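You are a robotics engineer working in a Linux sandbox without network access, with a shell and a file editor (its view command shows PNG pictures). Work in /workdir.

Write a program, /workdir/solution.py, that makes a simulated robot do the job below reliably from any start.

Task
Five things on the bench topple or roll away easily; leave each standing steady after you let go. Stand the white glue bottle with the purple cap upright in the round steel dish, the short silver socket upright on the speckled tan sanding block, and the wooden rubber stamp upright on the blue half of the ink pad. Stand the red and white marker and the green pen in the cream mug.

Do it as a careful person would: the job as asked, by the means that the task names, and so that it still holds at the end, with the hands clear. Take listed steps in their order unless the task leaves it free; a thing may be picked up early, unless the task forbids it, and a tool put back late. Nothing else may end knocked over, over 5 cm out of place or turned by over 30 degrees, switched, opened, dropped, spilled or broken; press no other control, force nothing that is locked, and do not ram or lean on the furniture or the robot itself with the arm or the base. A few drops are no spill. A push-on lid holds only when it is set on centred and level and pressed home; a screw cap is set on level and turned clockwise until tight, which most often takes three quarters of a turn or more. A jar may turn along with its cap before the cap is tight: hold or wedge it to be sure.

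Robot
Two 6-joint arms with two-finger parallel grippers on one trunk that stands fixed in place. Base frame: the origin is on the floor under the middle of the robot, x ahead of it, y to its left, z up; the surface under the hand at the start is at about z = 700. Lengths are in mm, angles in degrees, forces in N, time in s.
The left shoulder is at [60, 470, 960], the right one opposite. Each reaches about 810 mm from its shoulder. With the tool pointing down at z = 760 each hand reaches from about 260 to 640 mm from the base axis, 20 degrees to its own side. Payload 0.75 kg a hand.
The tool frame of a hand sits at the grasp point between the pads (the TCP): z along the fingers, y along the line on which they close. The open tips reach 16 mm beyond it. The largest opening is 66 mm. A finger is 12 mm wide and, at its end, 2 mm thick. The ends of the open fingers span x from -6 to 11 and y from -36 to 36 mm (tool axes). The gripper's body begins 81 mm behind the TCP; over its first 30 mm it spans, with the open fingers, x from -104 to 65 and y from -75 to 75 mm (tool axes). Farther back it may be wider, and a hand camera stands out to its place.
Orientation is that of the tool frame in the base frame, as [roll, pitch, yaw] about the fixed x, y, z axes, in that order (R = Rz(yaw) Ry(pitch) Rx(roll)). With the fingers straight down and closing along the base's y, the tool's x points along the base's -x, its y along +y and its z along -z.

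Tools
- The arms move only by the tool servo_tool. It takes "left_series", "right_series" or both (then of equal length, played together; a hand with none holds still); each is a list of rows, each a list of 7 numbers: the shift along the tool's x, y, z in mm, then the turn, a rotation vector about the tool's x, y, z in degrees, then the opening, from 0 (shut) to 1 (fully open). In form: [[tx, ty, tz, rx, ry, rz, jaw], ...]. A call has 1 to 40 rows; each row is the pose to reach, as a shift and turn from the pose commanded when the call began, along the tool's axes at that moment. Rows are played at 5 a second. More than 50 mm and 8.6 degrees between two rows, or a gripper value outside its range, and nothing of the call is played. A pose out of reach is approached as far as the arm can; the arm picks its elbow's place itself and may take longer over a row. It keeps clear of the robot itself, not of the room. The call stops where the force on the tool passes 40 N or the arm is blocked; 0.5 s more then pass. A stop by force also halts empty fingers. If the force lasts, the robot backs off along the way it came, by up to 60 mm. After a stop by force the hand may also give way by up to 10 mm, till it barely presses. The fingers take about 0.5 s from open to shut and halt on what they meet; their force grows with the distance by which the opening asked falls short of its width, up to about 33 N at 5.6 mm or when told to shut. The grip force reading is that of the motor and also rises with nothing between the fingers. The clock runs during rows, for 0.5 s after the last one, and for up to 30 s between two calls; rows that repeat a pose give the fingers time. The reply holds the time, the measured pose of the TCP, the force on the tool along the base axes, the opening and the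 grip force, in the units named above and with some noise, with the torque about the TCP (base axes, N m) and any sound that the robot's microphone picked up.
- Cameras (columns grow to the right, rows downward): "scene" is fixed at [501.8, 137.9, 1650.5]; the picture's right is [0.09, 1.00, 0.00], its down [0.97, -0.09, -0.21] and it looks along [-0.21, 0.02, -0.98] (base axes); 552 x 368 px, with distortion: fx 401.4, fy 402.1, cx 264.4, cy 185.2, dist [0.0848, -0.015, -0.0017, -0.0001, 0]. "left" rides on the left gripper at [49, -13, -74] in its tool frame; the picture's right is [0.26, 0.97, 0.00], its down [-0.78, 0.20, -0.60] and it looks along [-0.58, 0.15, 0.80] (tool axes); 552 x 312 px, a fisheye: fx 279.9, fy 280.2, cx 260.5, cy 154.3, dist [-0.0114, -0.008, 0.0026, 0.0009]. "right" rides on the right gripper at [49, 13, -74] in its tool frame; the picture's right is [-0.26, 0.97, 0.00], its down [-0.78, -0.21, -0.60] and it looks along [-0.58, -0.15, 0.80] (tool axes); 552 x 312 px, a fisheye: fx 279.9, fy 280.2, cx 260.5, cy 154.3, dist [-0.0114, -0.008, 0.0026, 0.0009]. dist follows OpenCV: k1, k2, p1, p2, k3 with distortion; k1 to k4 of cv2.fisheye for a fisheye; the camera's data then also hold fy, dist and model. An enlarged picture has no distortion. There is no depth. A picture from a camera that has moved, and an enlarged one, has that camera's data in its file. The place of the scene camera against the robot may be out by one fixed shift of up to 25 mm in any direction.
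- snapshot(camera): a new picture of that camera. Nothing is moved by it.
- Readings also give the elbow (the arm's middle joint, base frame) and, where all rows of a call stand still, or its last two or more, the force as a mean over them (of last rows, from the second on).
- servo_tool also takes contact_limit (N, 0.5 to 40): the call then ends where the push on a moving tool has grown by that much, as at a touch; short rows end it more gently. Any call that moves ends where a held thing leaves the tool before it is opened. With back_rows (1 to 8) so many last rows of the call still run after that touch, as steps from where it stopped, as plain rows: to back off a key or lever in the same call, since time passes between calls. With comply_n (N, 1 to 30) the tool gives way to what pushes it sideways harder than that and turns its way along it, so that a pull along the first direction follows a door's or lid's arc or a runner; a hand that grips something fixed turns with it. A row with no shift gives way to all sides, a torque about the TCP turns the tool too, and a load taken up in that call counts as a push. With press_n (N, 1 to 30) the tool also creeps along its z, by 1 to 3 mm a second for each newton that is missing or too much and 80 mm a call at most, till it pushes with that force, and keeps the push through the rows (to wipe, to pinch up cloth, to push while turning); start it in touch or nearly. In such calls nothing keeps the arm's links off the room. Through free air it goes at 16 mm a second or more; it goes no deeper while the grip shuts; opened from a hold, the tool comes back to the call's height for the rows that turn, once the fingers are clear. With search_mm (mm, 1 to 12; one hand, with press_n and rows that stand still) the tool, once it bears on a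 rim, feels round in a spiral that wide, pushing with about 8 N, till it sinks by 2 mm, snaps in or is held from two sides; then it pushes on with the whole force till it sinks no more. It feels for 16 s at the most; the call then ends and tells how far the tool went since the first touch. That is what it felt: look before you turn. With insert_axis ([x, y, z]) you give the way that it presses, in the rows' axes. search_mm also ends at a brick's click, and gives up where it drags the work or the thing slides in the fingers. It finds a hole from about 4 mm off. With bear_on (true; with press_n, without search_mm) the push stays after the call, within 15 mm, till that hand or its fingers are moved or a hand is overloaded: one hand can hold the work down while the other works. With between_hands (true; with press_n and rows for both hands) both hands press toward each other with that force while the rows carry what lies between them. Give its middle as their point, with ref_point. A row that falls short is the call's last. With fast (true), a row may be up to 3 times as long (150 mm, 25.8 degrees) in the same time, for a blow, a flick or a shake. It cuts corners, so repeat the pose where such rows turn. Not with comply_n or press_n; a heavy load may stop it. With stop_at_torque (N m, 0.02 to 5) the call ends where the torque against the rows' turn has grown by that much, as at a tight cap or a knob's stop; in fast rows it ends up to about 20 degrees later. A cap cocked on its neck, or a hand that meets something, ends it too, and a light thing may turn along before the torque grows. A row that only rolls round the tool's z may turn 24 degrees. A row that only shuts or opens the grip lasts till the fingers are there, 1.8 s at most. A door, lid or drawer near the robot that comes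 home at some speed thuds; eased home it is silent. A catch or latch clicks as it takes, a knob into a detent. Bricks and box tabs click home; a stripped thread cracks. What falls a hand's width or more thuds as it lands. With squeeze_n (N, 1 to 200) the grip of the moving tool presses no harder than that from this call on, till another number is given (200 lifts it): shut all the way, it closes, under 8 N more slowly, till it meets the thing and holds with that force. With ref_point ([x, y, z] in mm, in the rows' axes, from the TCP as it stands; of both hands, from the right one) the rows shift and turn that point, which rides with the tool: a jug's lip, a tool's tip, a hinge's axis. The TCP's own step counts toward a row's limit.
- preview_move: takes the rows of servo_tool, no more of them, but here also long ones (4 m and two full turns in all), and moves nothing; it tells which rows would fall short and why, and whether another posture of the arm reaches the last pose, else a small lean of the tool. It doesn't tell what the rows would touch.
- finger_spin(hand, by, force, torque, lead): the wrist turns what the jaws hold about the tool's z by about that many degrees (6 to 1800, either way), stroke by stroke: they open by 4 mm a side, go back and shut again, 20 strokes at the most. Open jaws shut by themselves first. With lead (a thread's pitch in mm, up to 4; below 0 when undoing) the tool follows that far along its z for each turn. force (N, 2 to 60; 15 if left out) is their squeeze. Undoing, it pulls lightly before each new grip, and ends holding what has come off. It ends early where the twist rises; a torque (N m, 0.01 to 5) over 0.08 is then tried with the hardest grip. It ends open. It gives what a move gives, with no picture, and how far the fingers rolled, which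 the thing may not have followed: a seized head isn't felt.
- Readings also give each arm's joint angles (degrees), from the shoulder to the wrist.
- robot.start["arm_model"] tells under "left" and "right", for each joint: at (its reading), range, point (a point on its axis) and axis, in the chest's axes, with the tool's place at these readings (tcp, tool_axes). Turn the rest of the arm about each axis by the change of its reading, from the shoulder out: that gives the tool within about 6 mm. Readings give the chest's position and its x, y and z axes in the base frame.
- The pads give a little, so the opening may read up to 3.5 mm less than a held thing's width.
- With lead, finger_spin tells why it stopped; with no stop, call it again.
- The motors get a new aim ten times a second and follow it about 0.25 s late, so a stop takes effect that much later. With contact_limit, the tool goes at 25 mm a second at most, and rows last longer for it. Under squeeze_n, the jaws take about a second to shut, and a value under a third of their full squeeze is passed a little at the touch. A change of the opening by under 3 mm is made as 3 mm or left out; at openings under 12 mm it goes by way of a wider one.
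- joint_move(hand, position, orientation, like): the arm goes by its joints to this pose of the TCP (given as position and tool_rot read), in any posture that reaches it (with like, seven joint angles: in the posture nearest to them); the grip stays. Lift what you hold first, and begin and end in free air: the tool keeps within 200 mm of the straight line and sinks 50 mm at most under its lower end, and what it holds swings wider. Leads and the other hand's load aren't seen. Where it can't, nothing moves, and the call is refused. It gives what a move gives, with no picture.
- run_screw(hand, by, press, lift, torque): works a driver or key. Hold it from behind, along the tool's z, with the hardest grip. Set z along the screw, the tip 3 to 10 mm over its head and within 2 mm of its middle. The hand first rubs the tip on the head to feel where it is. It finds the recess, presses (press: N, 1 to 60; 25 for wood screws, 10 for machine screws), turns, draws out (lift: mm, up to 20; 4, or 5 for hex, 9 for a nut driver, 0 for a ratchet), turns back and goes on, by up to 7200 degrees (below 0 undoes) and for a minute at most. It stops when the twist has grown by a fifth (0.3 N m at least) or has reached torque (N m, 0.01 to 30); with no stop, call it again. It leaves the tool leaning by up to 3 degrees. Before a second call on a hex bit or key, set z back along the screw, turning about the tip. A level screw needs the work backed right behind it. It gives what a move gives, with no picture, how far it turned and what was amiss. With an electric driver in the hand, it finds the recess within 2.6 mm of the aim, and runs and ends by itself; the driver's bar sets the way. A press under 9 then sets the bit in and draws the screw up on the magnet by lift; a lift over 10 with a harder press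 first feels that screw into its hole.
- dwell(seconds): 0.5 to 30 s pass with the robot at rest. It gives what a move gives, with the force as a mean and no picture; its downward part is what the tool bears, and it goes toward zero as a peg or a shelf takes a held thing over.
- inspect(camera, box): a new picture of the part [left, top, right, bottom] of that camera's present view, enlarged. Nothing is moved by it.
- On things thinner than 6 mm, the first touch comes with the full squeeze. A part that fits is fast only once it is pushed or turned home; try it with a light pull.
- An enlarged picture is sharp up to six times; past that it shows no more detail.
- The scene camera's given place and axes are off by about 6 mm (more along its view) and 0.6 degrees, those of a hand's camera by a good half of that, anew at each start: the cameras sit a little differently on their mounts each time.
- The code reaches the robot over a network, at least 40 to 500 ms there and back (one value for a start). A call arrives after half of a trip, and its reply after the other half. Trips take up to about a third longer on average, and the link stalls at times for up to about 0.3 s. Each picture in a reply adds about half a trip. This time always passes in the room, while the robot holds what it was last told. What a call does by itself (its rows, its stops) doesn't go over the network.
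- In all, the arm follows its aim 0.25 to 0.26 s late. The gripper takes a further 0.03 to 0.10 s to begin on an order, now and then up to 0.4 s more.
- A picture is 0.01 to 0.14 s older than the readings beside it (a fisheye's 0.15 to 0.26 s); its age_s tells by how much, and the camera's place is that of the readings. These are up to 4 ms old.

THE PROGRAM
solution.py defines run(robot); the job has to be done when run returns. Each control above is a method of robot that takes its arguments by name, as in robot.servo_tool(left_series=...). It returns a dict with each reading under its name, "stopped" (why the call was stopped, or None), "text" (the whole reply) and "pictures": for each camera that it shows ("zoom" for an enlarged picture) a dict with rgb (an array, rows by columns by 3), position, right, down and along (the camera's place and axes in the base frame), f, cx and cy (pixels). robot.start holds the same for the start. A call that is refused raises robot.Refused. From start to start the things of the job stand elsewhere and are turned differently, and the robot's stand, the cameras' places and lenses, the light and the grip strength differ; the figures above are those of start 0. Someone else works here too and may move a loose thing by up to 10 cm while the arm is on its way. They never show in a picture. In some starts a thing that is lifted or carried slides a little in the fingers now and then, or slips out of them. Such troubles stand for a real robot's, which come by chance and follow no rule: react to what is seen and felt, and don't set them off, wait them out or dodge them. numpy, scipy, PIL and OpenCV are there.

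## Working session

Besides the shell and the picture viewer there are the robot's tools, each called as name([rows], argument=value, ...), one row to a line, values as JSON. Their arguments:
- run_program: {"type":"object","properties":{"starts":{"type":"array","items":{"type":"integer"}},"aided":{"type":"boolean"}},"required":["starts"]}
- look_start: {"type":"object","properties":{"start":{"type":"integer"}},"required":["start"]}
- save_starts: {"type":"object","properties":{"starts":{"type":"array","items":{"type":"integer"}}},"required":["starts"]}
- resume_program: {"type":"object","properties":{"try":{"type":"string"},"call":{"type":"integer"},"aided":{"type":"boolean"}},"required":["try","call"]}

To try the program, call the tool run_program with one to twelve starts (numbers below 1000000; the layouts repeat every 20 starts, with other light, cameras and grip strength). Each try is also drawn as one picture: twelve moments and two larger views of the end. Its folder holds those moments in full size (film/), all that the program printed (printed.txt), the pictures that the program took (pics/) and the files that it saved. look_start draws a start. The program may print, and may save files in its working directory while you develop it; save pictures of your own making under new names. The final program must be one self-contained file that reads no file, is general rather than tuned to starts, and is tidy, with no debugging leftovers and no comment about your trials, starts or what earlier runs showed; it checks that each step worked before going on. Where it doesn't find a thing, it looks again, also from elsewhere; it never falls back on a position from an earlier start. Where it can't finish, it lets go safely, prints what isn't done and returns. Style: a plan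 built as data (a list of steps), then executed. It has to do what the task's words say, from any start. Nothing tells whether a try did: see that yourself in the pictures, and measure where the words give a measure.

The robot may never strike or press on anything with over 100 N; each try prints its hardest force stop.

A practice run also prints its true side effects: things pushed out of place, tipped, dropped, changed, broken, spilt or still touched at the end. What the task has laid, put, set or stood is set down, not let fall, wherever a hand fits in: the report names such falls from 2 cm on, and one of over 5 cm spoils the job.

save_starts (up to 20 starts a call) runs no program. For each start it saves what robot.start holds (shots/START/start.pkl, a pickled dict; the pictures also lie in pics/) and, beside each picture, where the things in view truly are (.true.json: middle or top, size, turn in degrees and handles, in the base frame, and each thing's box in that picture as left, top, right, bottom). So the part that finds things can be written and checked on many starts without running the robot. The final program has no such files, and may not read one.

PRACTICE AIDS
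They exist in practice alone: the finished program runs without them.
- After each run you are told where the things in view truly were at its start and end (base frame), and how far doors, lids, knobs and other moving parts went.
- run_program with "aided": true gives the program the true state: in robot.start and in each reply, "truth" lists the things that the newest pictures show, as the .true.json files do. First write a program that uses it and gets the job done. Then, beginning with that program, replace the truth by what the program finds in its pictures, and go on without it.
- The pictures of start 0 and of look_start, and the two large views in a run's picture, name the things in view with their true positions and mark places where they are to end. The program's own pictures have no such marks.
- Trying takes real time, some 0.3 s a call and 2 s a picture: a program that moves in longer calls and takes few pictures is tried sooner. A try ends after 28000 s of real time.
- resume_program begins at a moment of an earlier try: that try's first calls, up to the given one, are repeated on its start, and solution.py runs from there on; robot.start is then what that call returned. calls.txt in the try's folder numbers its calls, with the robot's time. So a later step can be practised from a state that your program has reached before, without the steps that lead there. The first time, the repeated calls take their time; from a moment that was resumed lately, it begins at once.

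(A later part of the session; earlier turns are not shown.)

```bash
cd /workdir && cmp solution.py v/solution_028.py && echo same && ls && diff -r src v/src_028 | head -200
```

```text
same
build.sh
chk.py
dev
e1.py
e2.py
e3.py
e4.py
ev.sh
mont.py
pics
pm.sh
runs
shots
solution.py
src
start0
t1.py
t10.py
t11.py
t12.py
t13.py
t14.py
t15.py
t16.py
t17.py
t18.py
t19.py
t2.py
t20.py
t21.py
t22.py
t23.py
t24.py
t25.py
t26.py
t27.py
t28.py
t29.py
t3.py
t30.py
t31.py
t32.py
t33.py
t34.py
t35.py
t36.py
t37.py
t38.py
t39.py
t4.py
t40.py
t41.py
t42.py
t43.py
t44.py
t45.py
t46.py
t47.py
t48.py
t49.py
t5.py
t50.py
t51.py
t52.py
t53.py
t54.py
t55.py
t56.py
t57.py
t58.py
t59.py
t6.py
t60.py
t61.py
t62.py
t63.py
t64.py
t65.py
t66.py
t67.py
t68.py
t69.py
t7.py
t70.py
t71.py
t72.py
t73.py
t74.py
t75.py
t76.py
t77.py
t78.py
t79.py
t8.py
t80.py
t81.py
t82.py
t83.py
t84.py
t90.py
t91.py
t92.py
t93.py
t94.py
t95.py
t96.py
t97.py
t98.py
tab.py
tr.sh
ts.sh
v
diff -r src/b_things.py v/src_028/b_things.py
60c60
<                    lying=(laid(11.5, 28),), grips=(17,), width=24, lowest_tip=7, load=0.07),
---
>                    grips=(17,), width=24, lowest_tip=7, load=0.07),
diff -r src/c2_find.py v/src_028/c2_find.py
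125,156d124
< def toppled(view, usable, pose):
<     """The best fit of the socket on its side near a pose, seen from above. Lying, it shows a bright,
<     streaky, square-cut body, and its size in dark print beyond the upper end of that."""
<     middle = (pose @ shift(z=14))[:3, 3]
<     frame = middle[:2].round() - 40, (81, 81), middle[2]
<     level = blur(np.log(view.from_above(view.rgb, *frame) + np.float32(10)), 0.6)
<     grey, tan = level.mean(2), ramp(level[..., 0] - level[..., 2], 0.2, 0.4)
<     slope = view.from_above(usable, *frame) * (cv2.Sobel(grey, -1, 0, 1) + 1j * cv2.Sobel(grey, -1, 1, 0)) / 8
<     edge = slope ** 2 / (np.abs(slope) ** 2 + 0.04 ** 2)
<     steel = view.from_above(usable, *frame) * (1 - tan) * ramp(grey - np.median(grey) + np.median(tan), 0.03, 0.2)
<     gleam = cv2.dilate(np.float32(blur(steel, 1.5) > 0.5), np.ones((5, 5)))
<     ink = blur(ramp(cv2.morphologyEx(grey, cv2.MORPH_BLACKHAT, np.ones((5, 5))), 0.06, 0.4) * (1 - gleam), 2.5)
<     parallax = (middle - view.pose[:3, 3])[:2] @ (1, 1j) / (view.pose[2, 3] - middle[2])
<     offset = np.add.outer(np.arange(-20, 21), 1j * np.arange(-20, 21)) - 5 * parallax
<     angles, rolls, scores = np.arange(0, 360, 10), np.radians(np.arange(0, 360, 30)), []
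<     for way in np.exp(1j * np.radians(angles)):
<         along, across = np.abs((offset / way).real), np.abs((offset / way).imag)
<         body = (along < 7) & (across < 9)
<         beside = (along < 12) & (across < 14) & ~body
<         ends, sides = np.exp(-(along - 7) ** 2 / 3) * (across < 8), np.exp(-(across - 9) ** 2 / 3) * (along < 6)
<         outline = ends - sides - 0.3 * body * (along < 6)
<         spots = way * (14.5 + 11.5j * np.sin(rolls)) + 11.5 * np.cos(rolls) * parallax
<         scores.append(cv2.filter2D(steel, -1, body / body.sum() - beside / beside.sum())
<                       + cv2.filter2D((edge / way ** 2).real, -1, outline / np.abs(outline).sum())
<                       + np.max([np.roll(ink, (-round(spot.real), -round(spot.imag)), (0, 1)) for spot in spots], 0))
<     scores = np.array(scores)[:, 26:55, 26:55]
<     k, i, j = np.unravel_index(scores.argmax(), scores.shape)
<     streaks = np.median(np.abs(slope[i + 22:i + 31, j + 22:j + 31]))     # standing, it shows a smooth disc
<     found = shift(*frame[0] + 26 + (i, j), middle[2]) @ turn(z=angles[k]) @ turn(y=90) @ shift(z=-7)
<     return Sighting(found, 0.8 * scores.max() * ramp(streaks, 0.02, 0.05), 1.0)
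< 
< 
159,160d126
<     if kind.rings and pose[2, 2] < 0.9:
<         return toppled(view, usable, pose)
174,175c140,141
< def summits(surface, spacing, least, count=8):
<     """The places of a surface's highest peaks."""
---
> def summits(surface, spacing, least):
>     """The places of a surface's eight highest peaks."""
177c143
<     return sorted(tops, key=lambda top: -surface[tuple(top)])[:count]
---
>     return sorted(tops, key=lambda top: -surface[tuple(top)])[:8]
diff -r src/f_bench.py v/src_028/f_bench.py
77d76
<         self.locate_toppled(view)
201,213d199
<     def locate_toppled(self, view):
<         """Unless the socket is plainly seen, look for it on its side where the bench has changed."""
<         kind, usable = KINDS["socket"], self.bare(view, self.poses.keys() - {"socket", "block", "pad"}, 3.0)
<         if "socket" in self.poses and refit(view, usable, kind, self.poses["socket"]).score > 0.7:
<             return
<         now, before = (np.log(blur(each.rgb.astype(np.float32), 1.2) + 20) for each in (view, self.first_view))
<         change = view.from_above(np.abs(now - before).max(2) * usable, BenchMap.LOW, BenchMap.SIZE, BENCH + 12)
<         poses = [self.seated(view, "socket", shift(*BenchMap.LOW + top, BENCH) @ kind.lying[0])
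<                  for top in summits(blur(change * self.top, 4.0), 25, 0.16, count=40)]
<         fit = best_of(toppled(view, usable, pose) for pose in poses)
<         if fit.score > 0.6:
<             self.poses["socket"] = fit.pose
< 
217,218d202
<         if kind.rings and pose[2, 2] < 0.9:
<             return True     # from the side it only mirrors the bench, so the grip will have to tell
```

```bash
cd /workdir && wc -l src/*.py && cat build.sh && cat dev/tail.py dev/dog.py
```

```text
  105 src/a_base.py
   63 src/b_things.py
  230 src/c1_view.py
  201 src/c2_find.py
   68 src/d_kin.py
  308 src/e_arm.py
  307 src/f_bench.py
  261 src/g_plan.py
  245 src/h_job.py
 1788 total
#!/bin/sh
# ./build.sh [dev]
cd /workdir; cat src/*.py > solution.py; [ "$1" = dev ] && cat dev/tail.py >> solution.py; python3 -c "import ast;ast.parse(open('solution.py').read())"; wc -l solution.py


# ---- dev only
import pickle as _pk, time as _tm
_T=[]; _run=run; _LOG=[]; _ST={'n':0}
def _f(a,n=1): return np.array2string(np.round(np.asarray(a,float),n),separator=' ',max_line_width=300,suppress_small=True,formatter={'float':lambda v:f'{v:.{n}f}'})
def _tr(*a): _T.append(f"[{_ST['n']}] "+' '.join(str(x) for x in a))
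def _wrap(owner,name,fmt):
    f=getattr(owner,name) if not isinstance(owner,dict) else owner[name]
    def g(*a,**k):
        try: r=f(*a,**k)
        except Exception as e: _tr(name,'EXC',repr(e)[:150]); raise
        s=fmt(r,*a,**k)
        if s is not None: _tr(name,s)
        return r
    if isinstance(owner,dict): owner[name]=g
    else: setattr(owner,name,g)
def _tilt(T): return round(float(np.degrees(np.arccos(np.clip(-T[2,2],-1,1)))*(1 if T[2,0]<=0 else -1)))
_wrap(Arm,'follow',lambda r,a,path,pace,free=True: f"{a.side[0]} p{pace:.0f}{'' if free else ' touch'} at {_f(a.pose[:3,3],0)} miss {_f(twist(a.true_pose(path[-1],a.error),a.pose)[:3])} dq {_f(a.joints-path[-1],2)} h {_f(a.heading,0)} gap {a.gap} F {_f(_ST['last'][a.side+'_ft_force'],0)}")
_wrap(Arm,'believe',lambda r,a,q,g,s,n: f"{r} {_f(twist(g,s))} sd {_f(np.sqrt(np.diag(n))[:3])} lens {_f((a.lens-a.mount)[:3,3])}")
_wrap(Arm,'look',lambda r,a,m: None if r else 'FAILED')
_wrap(Arm,'set_fingers',lambda r,a,o,p: f"{o} -> {a.gap}")
_wrap(Arm,'touch_down',lambda r,a,T,d: f"{r if r is None else round(r,1)} after {_f(twist(T,a.pose)[:3])}")
_wrap(Arm,'felt',lambda r,a: f"{_f(r)} z {a.pose[2,3]:.1f}")
_rf=refit
def refit(v,u,k,p,*a):
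    r=_rf(v,u,k,p,*a); _ST['fit']=(r,p); return r
_wrap(Bench,'verdict',lambda r,b,v,n: f"{n} {'scene' if v.pose[2,3]>1500 else 'hand'} {r} "+(lambda x: f"score {x[0].score:.2f} shown {x[0].shown:.2f} d {_f(middle_of(n,x[0].pose)-middle_of(n,x[1]))}" if x else '')(_ST.pop('fit',None)))
_wrap(Bench,'spot',lambda r,b,v,u,n: f"{n} {r.score:.2f} {r.shown:.2f} {_f(middle_of(n,r.pose),0)} z{r.pose[2,2]:.2f}" if b.first_view else None)
_wrap(Bench,'survey',lambda r,b: ' '.join(f"{n}{_f(middle_of(n,p),0)}" for n,p in b.poses.items()))
_wrap(globals(),'plan_move',lambda r,b,n,w: f"{n}->{r[1]} {r[0].arm.side} cost {r[0].cost:.1f} tilt {_tilt(b.poses[n]@np.linalg.inv(r[0].hold))}>{_tilt(r[0].goal@np.linalg.inv(r[0].hold))} q {_f(r[0].arm.joints_for(b.poses[n]@np.linalg.inv(r[0].hold)),0)} {_f(r[0].arm.joints_for(r[0].goal@np.linalg.inv(r[0].hold)),0)}")
_wl=Arm.watch_load
def _watch(a,v,t):
    h=a.hold; _wl(a,v,t)
    if h is not a.hold: _tr('HOLD',a.held,_f(middle_of(a.held,t@a.hold)-middle_of(a.held,t@h)),_f(twist(h,a.hold)[3:]))
Arm.watch_load=_watch
_wrap(Bench,'review',lambda r,b,p,but: None if r else 'MOVED')
_ARMS=[]
_wrap(Arm,'__init__',lambda r,a,*x: _ARMS.append(a))
_wrap(Arm,'look',lambda r,a,m: _LOG[-1][2].update(state=dict(held=a.held,hold=a.hold,pose=a.pose,lens=a.lens,gap=a.gap,side=a.side,poses=dict(_ST['bench'].poses))))
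_wrap(Bench,'__init__',lambda r,b,*x: _ST.update(bench=b))
_wrap(Bench,'scale',lambda r,b,v: _LOG[0][2].update(eye=b.eye))
DROPS={}
_follow=Arm.follow; _play=Arm.play
def _play2(a,commands,openings):
    if a.held in DROPS and len(commands)>8 and np.linalg.norm((commands[-1]-commands[0])[:2,3])>60:
        k=int(len(commands)*DROPS.pop(a.held)); _tr('DROP',a.held,_f(middle_of(a.held,a.base(a.error)@commands[k]@a.hold),0))
        commands=commands[:k+5]; openings=list(openings[:k])+[60]*3+[0]*2; commands=commands+commands[-1:]*4; openings=(openings+[0]*9)[:len(commands)]
    _play(a,commands,openings)
Arm.play=_play2
class _Rec:
    def __init__(s,r): 
        s.r=r; s.start=dict(r.start); s.Refused=r.Refused
        if len(s.start.get('pictures',{}))<3:
            s.start=dict(r.dwell(seconds=0.5)); s.start['pictures']={c:r.snapshot(camera=c)['pictures'][c] for c in('scene','left','right')}
        _LOG.append(('start',{},dict(s.start)))
    def __getattr__(s,n):
        f=getattr(s.r,n)
        def g(**k):
            _ST['n']+=1
            try: o=f(**k)
            except s.Refused as e: _LOG.append((n,k,{'refused':str(e)})); raise
            if 'left_position' in o: _ST['last']=o
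            if o.get('truth'):
                for t in o['truth']:
                    if 'screw' in t['name'] and 'plate' in t['name']: continue
                    c=np.array(t.get('centre',t.get('top',[0,0,0])),float); key=(t['name'],'top' in t); old=_ST.get(key)
                    if old is not None and np.abs(old-c).max()>4 and not any(a.held and a.held[:4] in t['name'] for a in _ARMS): _tr('TRUTH',t['name'],_f(old,0),'->',_f(c,0),'tilt',t.get('tilt'))
                    if old is None or np.abs(old-c).max()>4: _ST[key]=c
            if o.get('stopped'): _tr('STOPPED',o['stopped'])
            _LOG.append((n,k,{**o,'pictures':{c:{**p,'rgb':cv2.imencode('.png',p['rgb'])[1]} for c,p in o.get('pictures',{}).items()}})); return o
        return g
def run(robot):
    t=_tm.time()
    try: _run(_Rec(robot))
    finally:
        print('calls',_ST['n'],'time',_ST['last']['time'],'real',round(_tm.time()-t)); open('trace.txt','w').write('\n'.join(_T)+'\n'); _pk.dump(_LOG,open('log.pkl','wb'))

# ---- dev: watchdog
import threading as _th, os as _os
_dog=_th.Timer(2400,lambda:_os._exit(3)); _dog.daemon=True; _dog.start()
```

```bash
cd /workdir && cat src/a_base.py src/b_things.py src/c2_find.py
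```

```text
"""Stand the glue bottle, the socket and the stamp on their places, and two pens in the mug.

The scene camera finds the things and maps the grain of the bench top. A hand's camera matches
that grain, which tells where the hand truly is among the things. Lengths are in mm, angles in
degrees; a pose is a 4 x 4 matrix in the frame of that map, where the bench top is at z = BENCH.
"""
from dataclasses import dataclass, replace
from itertools import islice

import cv2
import numpy as np
from scipy.optimize import least_squares
from scipy.spatial import cKDTree
from scipy.spatial.transform import Rotation

PLAN = [
    ("bottle", "dish"),
    ("socket", "block"),
    ("stamp", "pad"),
    ("marker", "mug"),
    ("pen", "mug"),
]
TRIES_PER_STEP = 9
BENCH = 700.0


class Setback(Exception):
    """A move or a check came out otherwise than planned."""


# ---------------------------------------------------------------------------------- geometry

UP = np.array([0.0, 0.0, 1.0])


def turn(x=0.0, y=0.0, z=0.0):
    """The pose that only turns, by a rotation vector."""
    T = np.eye(4)
    T[:3, :3] = cv2.Rodrigues(np.radians([x, y, z], dtype=float))[0]
    return T


def shift(x=0.0, y=0.0, z=0.0):
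    """The pose that only shifts."""
    T = np.eye(4)
    T[:3, 3] = x, y, z
    return T


def carried(T, points):
    """Points given in the frame (or frames) T, in the frame that T is given in."""
    return points @ np.swapaxes(T[..., :3, :3], -1, -2) + T[..., None, :3, 3]


def twist(A, B):
    """The shift and the rotation vector, along the common axes, that lead from pose A to B."""
    spin = Rotation.from_matrix(B[:3, :3] @ A[:3, :3].T).as_rotvec(degrees=True)
    return np.r_[B[:3, 3] - A[:3, 3], spin]


def nudged(T, step):
    """Pose T after a twist."""
    return shift(*(T[:3, 3] + step[:3])) @ turn(*step[3:]) @ shift(*-T[:3, 3]) @ T


def line(A, B, spacing=5.0, angle=2.0):
    """Poses on the straight way from A to B."""
    step = twist(A, B)
    count = int(max(np.linalg.norm(step[:3]) / spacing, np.linalg.norm(step[3:]) / angle)) + 2
    return np.array([nudged(A, step * part) for part in np.linspace(0, 1, count)])


def spaced(low, high, spacing):
    return np.linspace(low, high, int(np.ceil(abs(high - low) / spacing)) + 1)


def grid(xs, ys, zs):
    return np.stack(np.meshgrid(xs, ys, zs, indexing="ij"), -1).reshape(-1, 3).astype(float)


def circle(radius, z, count):
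    angle = np.linspace(0, 2 * np.pi, count, endpoint=False)
    return np.c_[radius * np.cos(angle), radius * np.sin(angle), np.full(count, float(z))]


def lathed(*profile):
    """Points all over the round body with these (radius, z) corners."""
    rings = [np.linspace(a, b, int(np.hypot(*np.subtract(a, b)) / 8) + 2) for a, b in zip(profile, profile[1:])]
    return np.vstack([circle(radius, z, max(12, int(radius))) for radius, z in np.unique(np.vstack(rings), axis=0)])


def brick(xs, ys, zs, spacing=8.0):
    """Points all over the box with these (low, high) sides."""
    points = grid(*(spaced(*side, spacing) for side in (xs, ys, zs)))
    return points[((points == points.min(0)) | (points == points.max(0))).any(1)]


def blur(image, sigma):
    return cv2.GaussianBlur(image, (0, 0), sigma)


def ramp(value, low, high):
    return np.clip((value - low) / (high - low), 0, 1)


# ------------------------------------------------------------------------------------ things

@dataclass
class Kind:
    """A thing in its own frame: it stands on the origin, with z up."""

    parts: list             # (colour, points) of its convex parts; the first colour is sought
    rings: tuple = ()       # (radius, z) of round edges, by which bare steel is found
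    period: float = 360.0   # the turn about z after which it looks the same; 0 if it is round
    lying: tuple = ()       # the poses in which it may lie on a level through the origin
    stands: bool = True     # whether it stands by itself
    grips: tuple = ()       # heights at which the fingers may take it
    width: float = 0.0      # its width there
    lowest_tip: float = 0.0  # when it stands, the fingertips stay this far above its foot
    load: float = 0.0       # its mass in kg
    seat: float = 0.0       # the height of the surface that it offers to other things

    def __post_init__(self):
        self.cloud = np.vstack([points for _, points in self.parts])
        self.rests = [np.eye(4)] * self.stands + list(self.lying)


def laid(axis_height, length, lean=0.0):
    """The pose of a thing that lies on its side, with the middle of its axis over the origin."""
    return shift(z=axis_height) @ turn(x=90 - lean) @ shift(z=-length / 2)


OVAL = np.array([1.0, 0.636, 1.0])
KINDS = {
    "pad": Kind([("blue", brick((-49.5, 49.5), (-30.5, 30.5), (13.5, 14))),
                 ("other", brick((-54, 54), (-35, 35), (0, 6)))], period=180, seat=14),
    "block": Kind([("wood", brick((-55, 55), (-31, 31), (0, 29.5)))], period=180, seat=30),
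    "mug": Kind([("cream", lathed((37, 0), (39.5, 4), (39.5, 95))),
                 ("cream", brick((39, 70), (-6, 6), (74, 82))),
                 ("cream", brick((68, 75), (-6, 6), (40, 74))),
                 ("cream", brick((39, 66), (-6, 6), (22, 32)))], seat=10),
    "dish": Kind([("other", lathed((63, 0), (75, 42)))], rings=((74.6, 42), (63, 14)), period=0, seat=14),
    "bottle": Kind([("purple", lathed((14.5, 130), (14.5, 146), (6.5, 151))),
                    ("purple", lathed((6.5, 151), (3, 175))),
                    ("white", np.vstack([lathed((33, 85), (33, 102), (26, 116)) * OVAL, circle(14, 129, 14)])),
                    ("any", lathed((31, 0), (33, 5), (33, 85)) * OVAL)],
                   period=180, lying=(laid(21, 175),), grips=(139,), width=29, lowest_tip=130, load=0.25),
    "stamp": Kind([("wood", lathed((7.5, 37), (14, 52), (15.5, 60), (13.5, 69), (8, 75), (1, 77))),
                   ("wood", lathed((8.7, 15), (7.5, 37))),
                   ("wood", brick((-31, 31), (-15, 15), (10, 15))),
                   ("any", brick((-31, 31), (-15, 15), (0, 10))),
                   ("red", brick((-29, 29), (-13, 13), (0, 0)))],
                  period=180, lying=(laid(15.5, 77), laid(22, 77, -18) @ turn(z=90)),
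                  grips=(60,), width=31, lowest_tip=40, load=0.05),
    "marker": Kind([("red", lathed((9, 91), (9, 134), (7, 139))),
                    ("red", lathed((7.5, 0), (8.5, 8))),
                    ("white", lathed((8.5, 8), (8.5, 89)))],
                   lying=(laid(9, 139),), stands=False, grips=(112, 27), width=18, load=0.02),
    "pen": Kind([("green", lathed((5, 50), (5, 133))),
                 ("dark", lathed((4.5, 16), (5, 50))),
                 ("other", lathed((0.5, 0), (4, 16))),
                 ("other", lathed((2, 133), (2, 142)))],
                lying=(laid(5, 142),), stands=False, grips=(116, 28), width=10, load=0.01),
    "socket": Kind([("other", lathed((13, 0), (13, 28)))], rings=((9.3, 14),), period=0,
                   lying=(laid(11.5, 28),), grips=(17,), width=24, lowest_tip=7, load=0.07),
}


# ------------------------------------------------------------------------------------ fitting

SCATTER = np.arange(350) * 0.618034 % 1     # shares by which a long list is sampled evenly


def probes(view, kind, pose):
    """For each colour of a thing at this pose, points that the view shows on it and just beside it."""
    clouds = [carried(pose, points) for _, points in kind.parts]
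    pixels = [view.project(cloud) for cloud in clouds]
    depth = max(view.depth(np.vstack(clouds)).mean(), 40.0)
    low, high = np.vstack(pixels).min(0), np.vstack(pixels).max(0)
    scale = min(1.2 * depth / view.f, 200 / (high - low).max())
    low = low - 7 / scale
    labels = np.full(((high - low) * scale + 8).astype(int)[::-1], -1.0, np.float32)
    for i in np.argsort([-np.linalg.norm(cloud.mean(0) - view.pose[:3, 3]) for cloud in clouds]):
        hull = cv2.convexHull(((pixels[i] - low) * scale * 16).astype(np.int32))
        cv2.fillConvexPoly(labels, hull, int(i), shift=4)
    colours = np.array([colour for colour, _ in kind.parts] + ["other"])[labels.astype(int)]
    found = []
    for colour in dict.fromkeys(colour for colour, _ in kind.parts if colour not in ("any", "other")):
        on = (colours == colour).astype(np.uint8)
        beside = (cv2.dilate(on, np.ones((9, 9))) > on) & (colours != "any")
        deep = max(np.mean([view.depth(c).mean() for c, part in zip(clouds, kind.parts) if part[0] == colour]), 20)
        sets = []
        for mask in (on > cv2.erode(on, np.ones((13, 13))), beside):
            spots = np.argwhere(mask)[:, ::-1]
            if len(spots):
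                spots = spots[np.unique((SCATTER * len(spots)).astype(int))]
            sets.append(view.pose[:3, 3] + deep * view.rays(spots / scale + low))
        found.append((colour, *sets))
    return found


def colour_scores(view, usable, kind, pose, shifts):
    """How well a thing's colours fit at each of these level shifts, and how much of it would show."""
    scores, weights, shown = [], [], []
    for colour, *sets in probes(view, kind, pose):
        means = []
        for points in sets:
            if len(points) == 0:
                means.append(np.zeros((2, len(shifts))))
                continue
            pixels = view.project(points + shifts[:, None]).astype(np.float32)
            counts = cv2.remap(usable, pixels, None, cv2.INTER_NEAREST)
            match = cv2.remap(view.shade(colour), pixels, None, cv2.INTER_LINEAR)
            share = counts.mean(1)
            means.append(((match * counts).mean(1) / np.maximum(share, 0.5), share))
        scores.append(means[0][0] - means[1][0])
        weights.append(min(1, len(sets[0]) / 200) if weights else 2.5)
        shown.append(means[0][1])
    return np.average(scores, axis=0, weights=weights), shown[0]


def ring_scores(view, usable, kind, low, size, z):
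    """How well a thing's round edges fit at each place of a level, and how much of them would show."""
    scores, shown = [], []
    red, green, blue = np.moveaxis(np.log(view.rgb + np.float32(10)), 2, 0)
    tones = blur(np.dstack([green, 1.5 * (red - blue)]), 0.3 * view.f / (view.pose[2, 3] - z + 40))
    for radius, height in kind.rings:
        pad = int(radius) + 4
        frame = low - pad, np.add(size, 2 * pad), z + height
        level = blur(view.from_above(tones, *frame), 0.6)
        counts = cv2.erode(view.from_above(usable, *frame), np.ones((5, 5))).astype(np.float32)
        slope = (cv2.Sobel(level, -1, 0, 1) + 1j * cv2.Sobel(level, -1, 1, 0)) / 8
        edge = counts * (slope ** 2).sum(2) / ((np.abs(slope) ** 2).sum(2) + 0.015 ** 2)
        offset = np.add.outer(np.arange(-pad, pad + 1), 1j * np.arange(-pad, pad + 1))
        band = np.exp(-0.5 * (np.abs(offset) - radius) ** 2)
        radial = band * np.exp(2j * np.angle(offset)) / band.sum()
        share = cv2.filter2D(counts, -1, band / band.sum())[pad:-pad, pad:-pad]
        fit = sum(cv2.filter2D(np.float32(part(edge)), -1, part(radial)) for part in (np.real, np.imag))
        scores.append(fit[pad:-pad, pad:-pad] / np.maximum(share, 0.5))
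        shown.append(share)
    return np.mean(scores, axis=0), np.mean(shown, axis=0)


def spill(view, usable, kind, pose):
    """The share of a band round a thing that has its colour too, as it would round part of a larger one."""
    band = np.zeros_like(usable)
    for value, margin in (1, 14.0), (0, 6.0):
        for _, points in kind.parts:
            view.paint(band, carried(pose, points), value, margin)
    return (view.shade(kind.parts[0][0]) * band * usable).sum() / max(band.sum(), 1)


def evidence(view, kind, pose):
    """The pixels of its colour that a thing at this pose accounts for, less those that speak against it."""
    colour = kind.parts[0][0]
    body, edge, beside = masks = np.zeros((3, *view.open.shape), np.uint8)
    for mask, margin in zip(masks, (0.0, 1.5, 4.0)):
        for each, points in kind.parts:
            if each == colour:
                view.paint(mask, carried(pose, points), 1, margin)
    match = view.shade(colour)
    return (match * edge - match * (beside > edge) - (1 - match) * body * view.open / 2).sum()


@dataclass
class Sighting:
    pose: np.ndarray
    score: float    # 1 for a perfect fit of which at least half is shown
    shown: float    # the share of the thing that is open to the view


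NOTHING = Sighting(np.eye(4), 0.0, 1.0)


def best_of(fits):
    return max(fits, key=lambda fit: fit.score, default=NOTHING)


def best_near(view, usable, kind, pose, step, angles=(0,), hinge=None):
    """The best fit among some turns of a pose about a hinge's z, and a square of shifts across that."""
    if hinge is None:
        hinge = shift(*carried(pose, kind.cloud).mean(0) if pose[2, 2] < 0.99 else pose[:3, 3])
    shifts = grid(*[step * np.arange(-4, 5)] * 2, [0]) @ hinge[:3, :3].T
    fits = []
    for angle in angles:
        turned = hinge @ turn(z=angle) @ np.linalg.inv(hinge) @ pose
        scores, shown = colour_scores(view, usable, kind, turned, shifts)
        k = np.argmax(scores - 1e-4 * np.linalg.norm(shifts, axis=1))
        fits.append(Sighting(shift(*shifts[k]) @ turned, scores[k], shown[k]))
    return best_of(fits)


def toppled(view, usable, pose):
    """The best fit of the socket on its side near a pose, seen from above. Lying, it shows a bright,
    streaky, square-cut body, and its size in dark print beyond the upper end of that."""
    middle = (pose @ shift(z=14))[:3, 3]
    frame = middle[:2].round() - 40, (81, 81), middle[2]
    level = blur(np.log(view.from_above(view.rgb, *frame) + np.float32(10)), 0.6)
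    grey, tan = level.mean(2), ramp(level[..., 0] - level[..., 2], 0.2, 0.4)
    slope = view.from_above(usable, *frame) * (cv2.Sobel(grey, -1, 0, 1) + 1j * cv2.Sobel(grey, -1, 1, 0)) / 8
    edge = slope ** 2 / (np.abs(slope) ** 2 + 0.04 ** 2)
    steel = view.from_above(usable, *frame) * (1 - tan) * ramp(grey - np.median(grey) + np.median(tan), 0.03, 0.2)
    gleam = cv2.dilate(np.float32(blur(steel, 1.5) > 0.5), np.ones((5, 5)))
    ink = blur(ramp(cv2.morphologyEx(grey, cv2.MORPH_BLACKHAT, np.ones((5, 5))), 0.06, 0.4) * (1 - gleam), 2.5)
    parallax = (middle - view.pose[:3, 3])[:2] @ (1, 1j) / (view.pose[2, 3] - middle[2])
    offset = np.add.outer(np.arange(-20, 21), 1j * np.arange(-20, 21)) - 5 * parallax
    angles, rolls, scores = np.arange(0, 360, 10), np.radians(np.arange(0, 360, 30)), []
    for way in np.exp(1j * np.radians(angles)):
        along, across = np.abs((offset / way).real), np.abs((offset / way).imag)
        body = (along < 7) & (across < 9)
        beside = (along < 12) & (across < 14) & ~body
        ends, sides = np.exp(-(along - 7) ** 2 / 3) * (across < 8), np.exp(-(across - 9) ** 2 / 3) * (along < 6)
        outline = ends - sides - 0.3 * body * (along < 6)
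        spots = way * (14.5 + 11.5j * np.sin(rolls)) + 11.5 * np.cos(rolls) * parallax
        scores.append(cv2.filter2D(steel, -1, body / body.sum() - beside / beside.sum())
                      + cv2.filter2D((edge / way ** 2).real, -1, outline / np.abs(outline).sum())
                      + np.max([np.roll(ink, (-round(spot.real), -round(spot.imag)), (0, 1)) for spot in spots], 0))
    scores = np.array(scores)[:, 26:55, 26:55]
    k, i, j = np.unravel_index(scores.argmax(), scores.shape)
    streaks = np.median(np.abs(slope[i + 22:i + 31, j + 22:j + 31]))     # standing, it shows a smooth disc
    found = shift(*frame[0] + 26 + (i, j), middle[2]) @ turn(z=angles[k]) @ turn(y=90) @ shift(z=-7)
    return Sighting(found, 0.8 * scores.max() * ramp(streaks, 0.02, 0.05), 1.0)


def refit(view, usable, kind, pose, hinge=None):
    """The best fit of a thing within a centimetre or so of a pose."""
    if kind.rings and pose[2, 2] < 0.9:
        return toppled(view, usable, pose)
    if kind.rings:
        low = pose[:2, 3].round() - 12
        scores, shown = ring_scores(view, usable, kind, low, (25, 25), pose[2, 3])
        place, score = peak(scores)
        if place is None:
            return Sighting(pose, min(scores[12, 12], 0.1), shown[12, 12])
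        return Sighting(shift(*(low + place), pose[2, 3]), score, shown[tuple(place.astype(int))])
    for step, angle in ((2.5, 8.0), (1.2, 4.0), (0.6, 2.0), (0.3, 1.0)):
        best = best_near(view, usable, kind, pose, step, angle * np.array([0, -1, 1, -2, 2]), hinge)
        pose = best.pose
    return best


def summits(surface, spacing, least, count=8):
    """The places of a surface's highest peaks."""
    tops = np.argwhere((surface == cv2.dilate(surface, np.ones((spacing, spacing)))) & (surface > least))
    return sorted(tops, key=lambda top: -surface[tuple(top)])[:count]


def search(view, usable, kind):
    """The best few fits of a thing anywhere in a view, resting in any way on the bench."""
    if kind.rings:
        scores, _ = ring_scores(view, usable, kind, BenchMap.LOW, BenchMap.SIZE, BENCH)
        return [Sighting(shift(*BenchMap.LOW + top, BENCH), scores[tuple(top)], 1.0)
                for top in summits(scores, 25, 0.2)]
    colour, points = kind.parts[0]
    small = cv2.resize(view.shade(colour) * usable, None, fx=0.25, fy=0.25, interpolation=cv2.INTER_AREA)
    sigma = np.sort(np.ptp(points, axis=0))[1] * 0.08 * view.f / (view.pose[2, 3] - BENCH)
    rough = []
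    for top in summits(blur(small, sigma) - 0.7 * blur(small, 2 * sigma), 9, 0.08):
        for rest in kind.rests:
            middle = carried(rest, points).mean(0)
            spot = view.on_level(top[::-1] * 4.0 + 1.5, BENCH + middle[2])
            if (spot[:2] > BenchMap.LOW).all() and (spot[:2] < BenchMap.LOW + BenchMap.SIZE).all():
                angles = np.arange(0, kind.period, 20) if rest[2, 2] > 0.99 else np.arange(0, 360, 12)
                fits = [best_near(view, usable, kind, shift(*spot) @ turn(z=angle) @ shift(*-middle) @ rest, 4.0)
                        for angle in angles]
                rough += [best_of(fits[:len(fits) // 2]), best_of(fits[len(fits) // 2:])]
    return sorted(rough, key=lambda fit: -fit.score)[:7]
```

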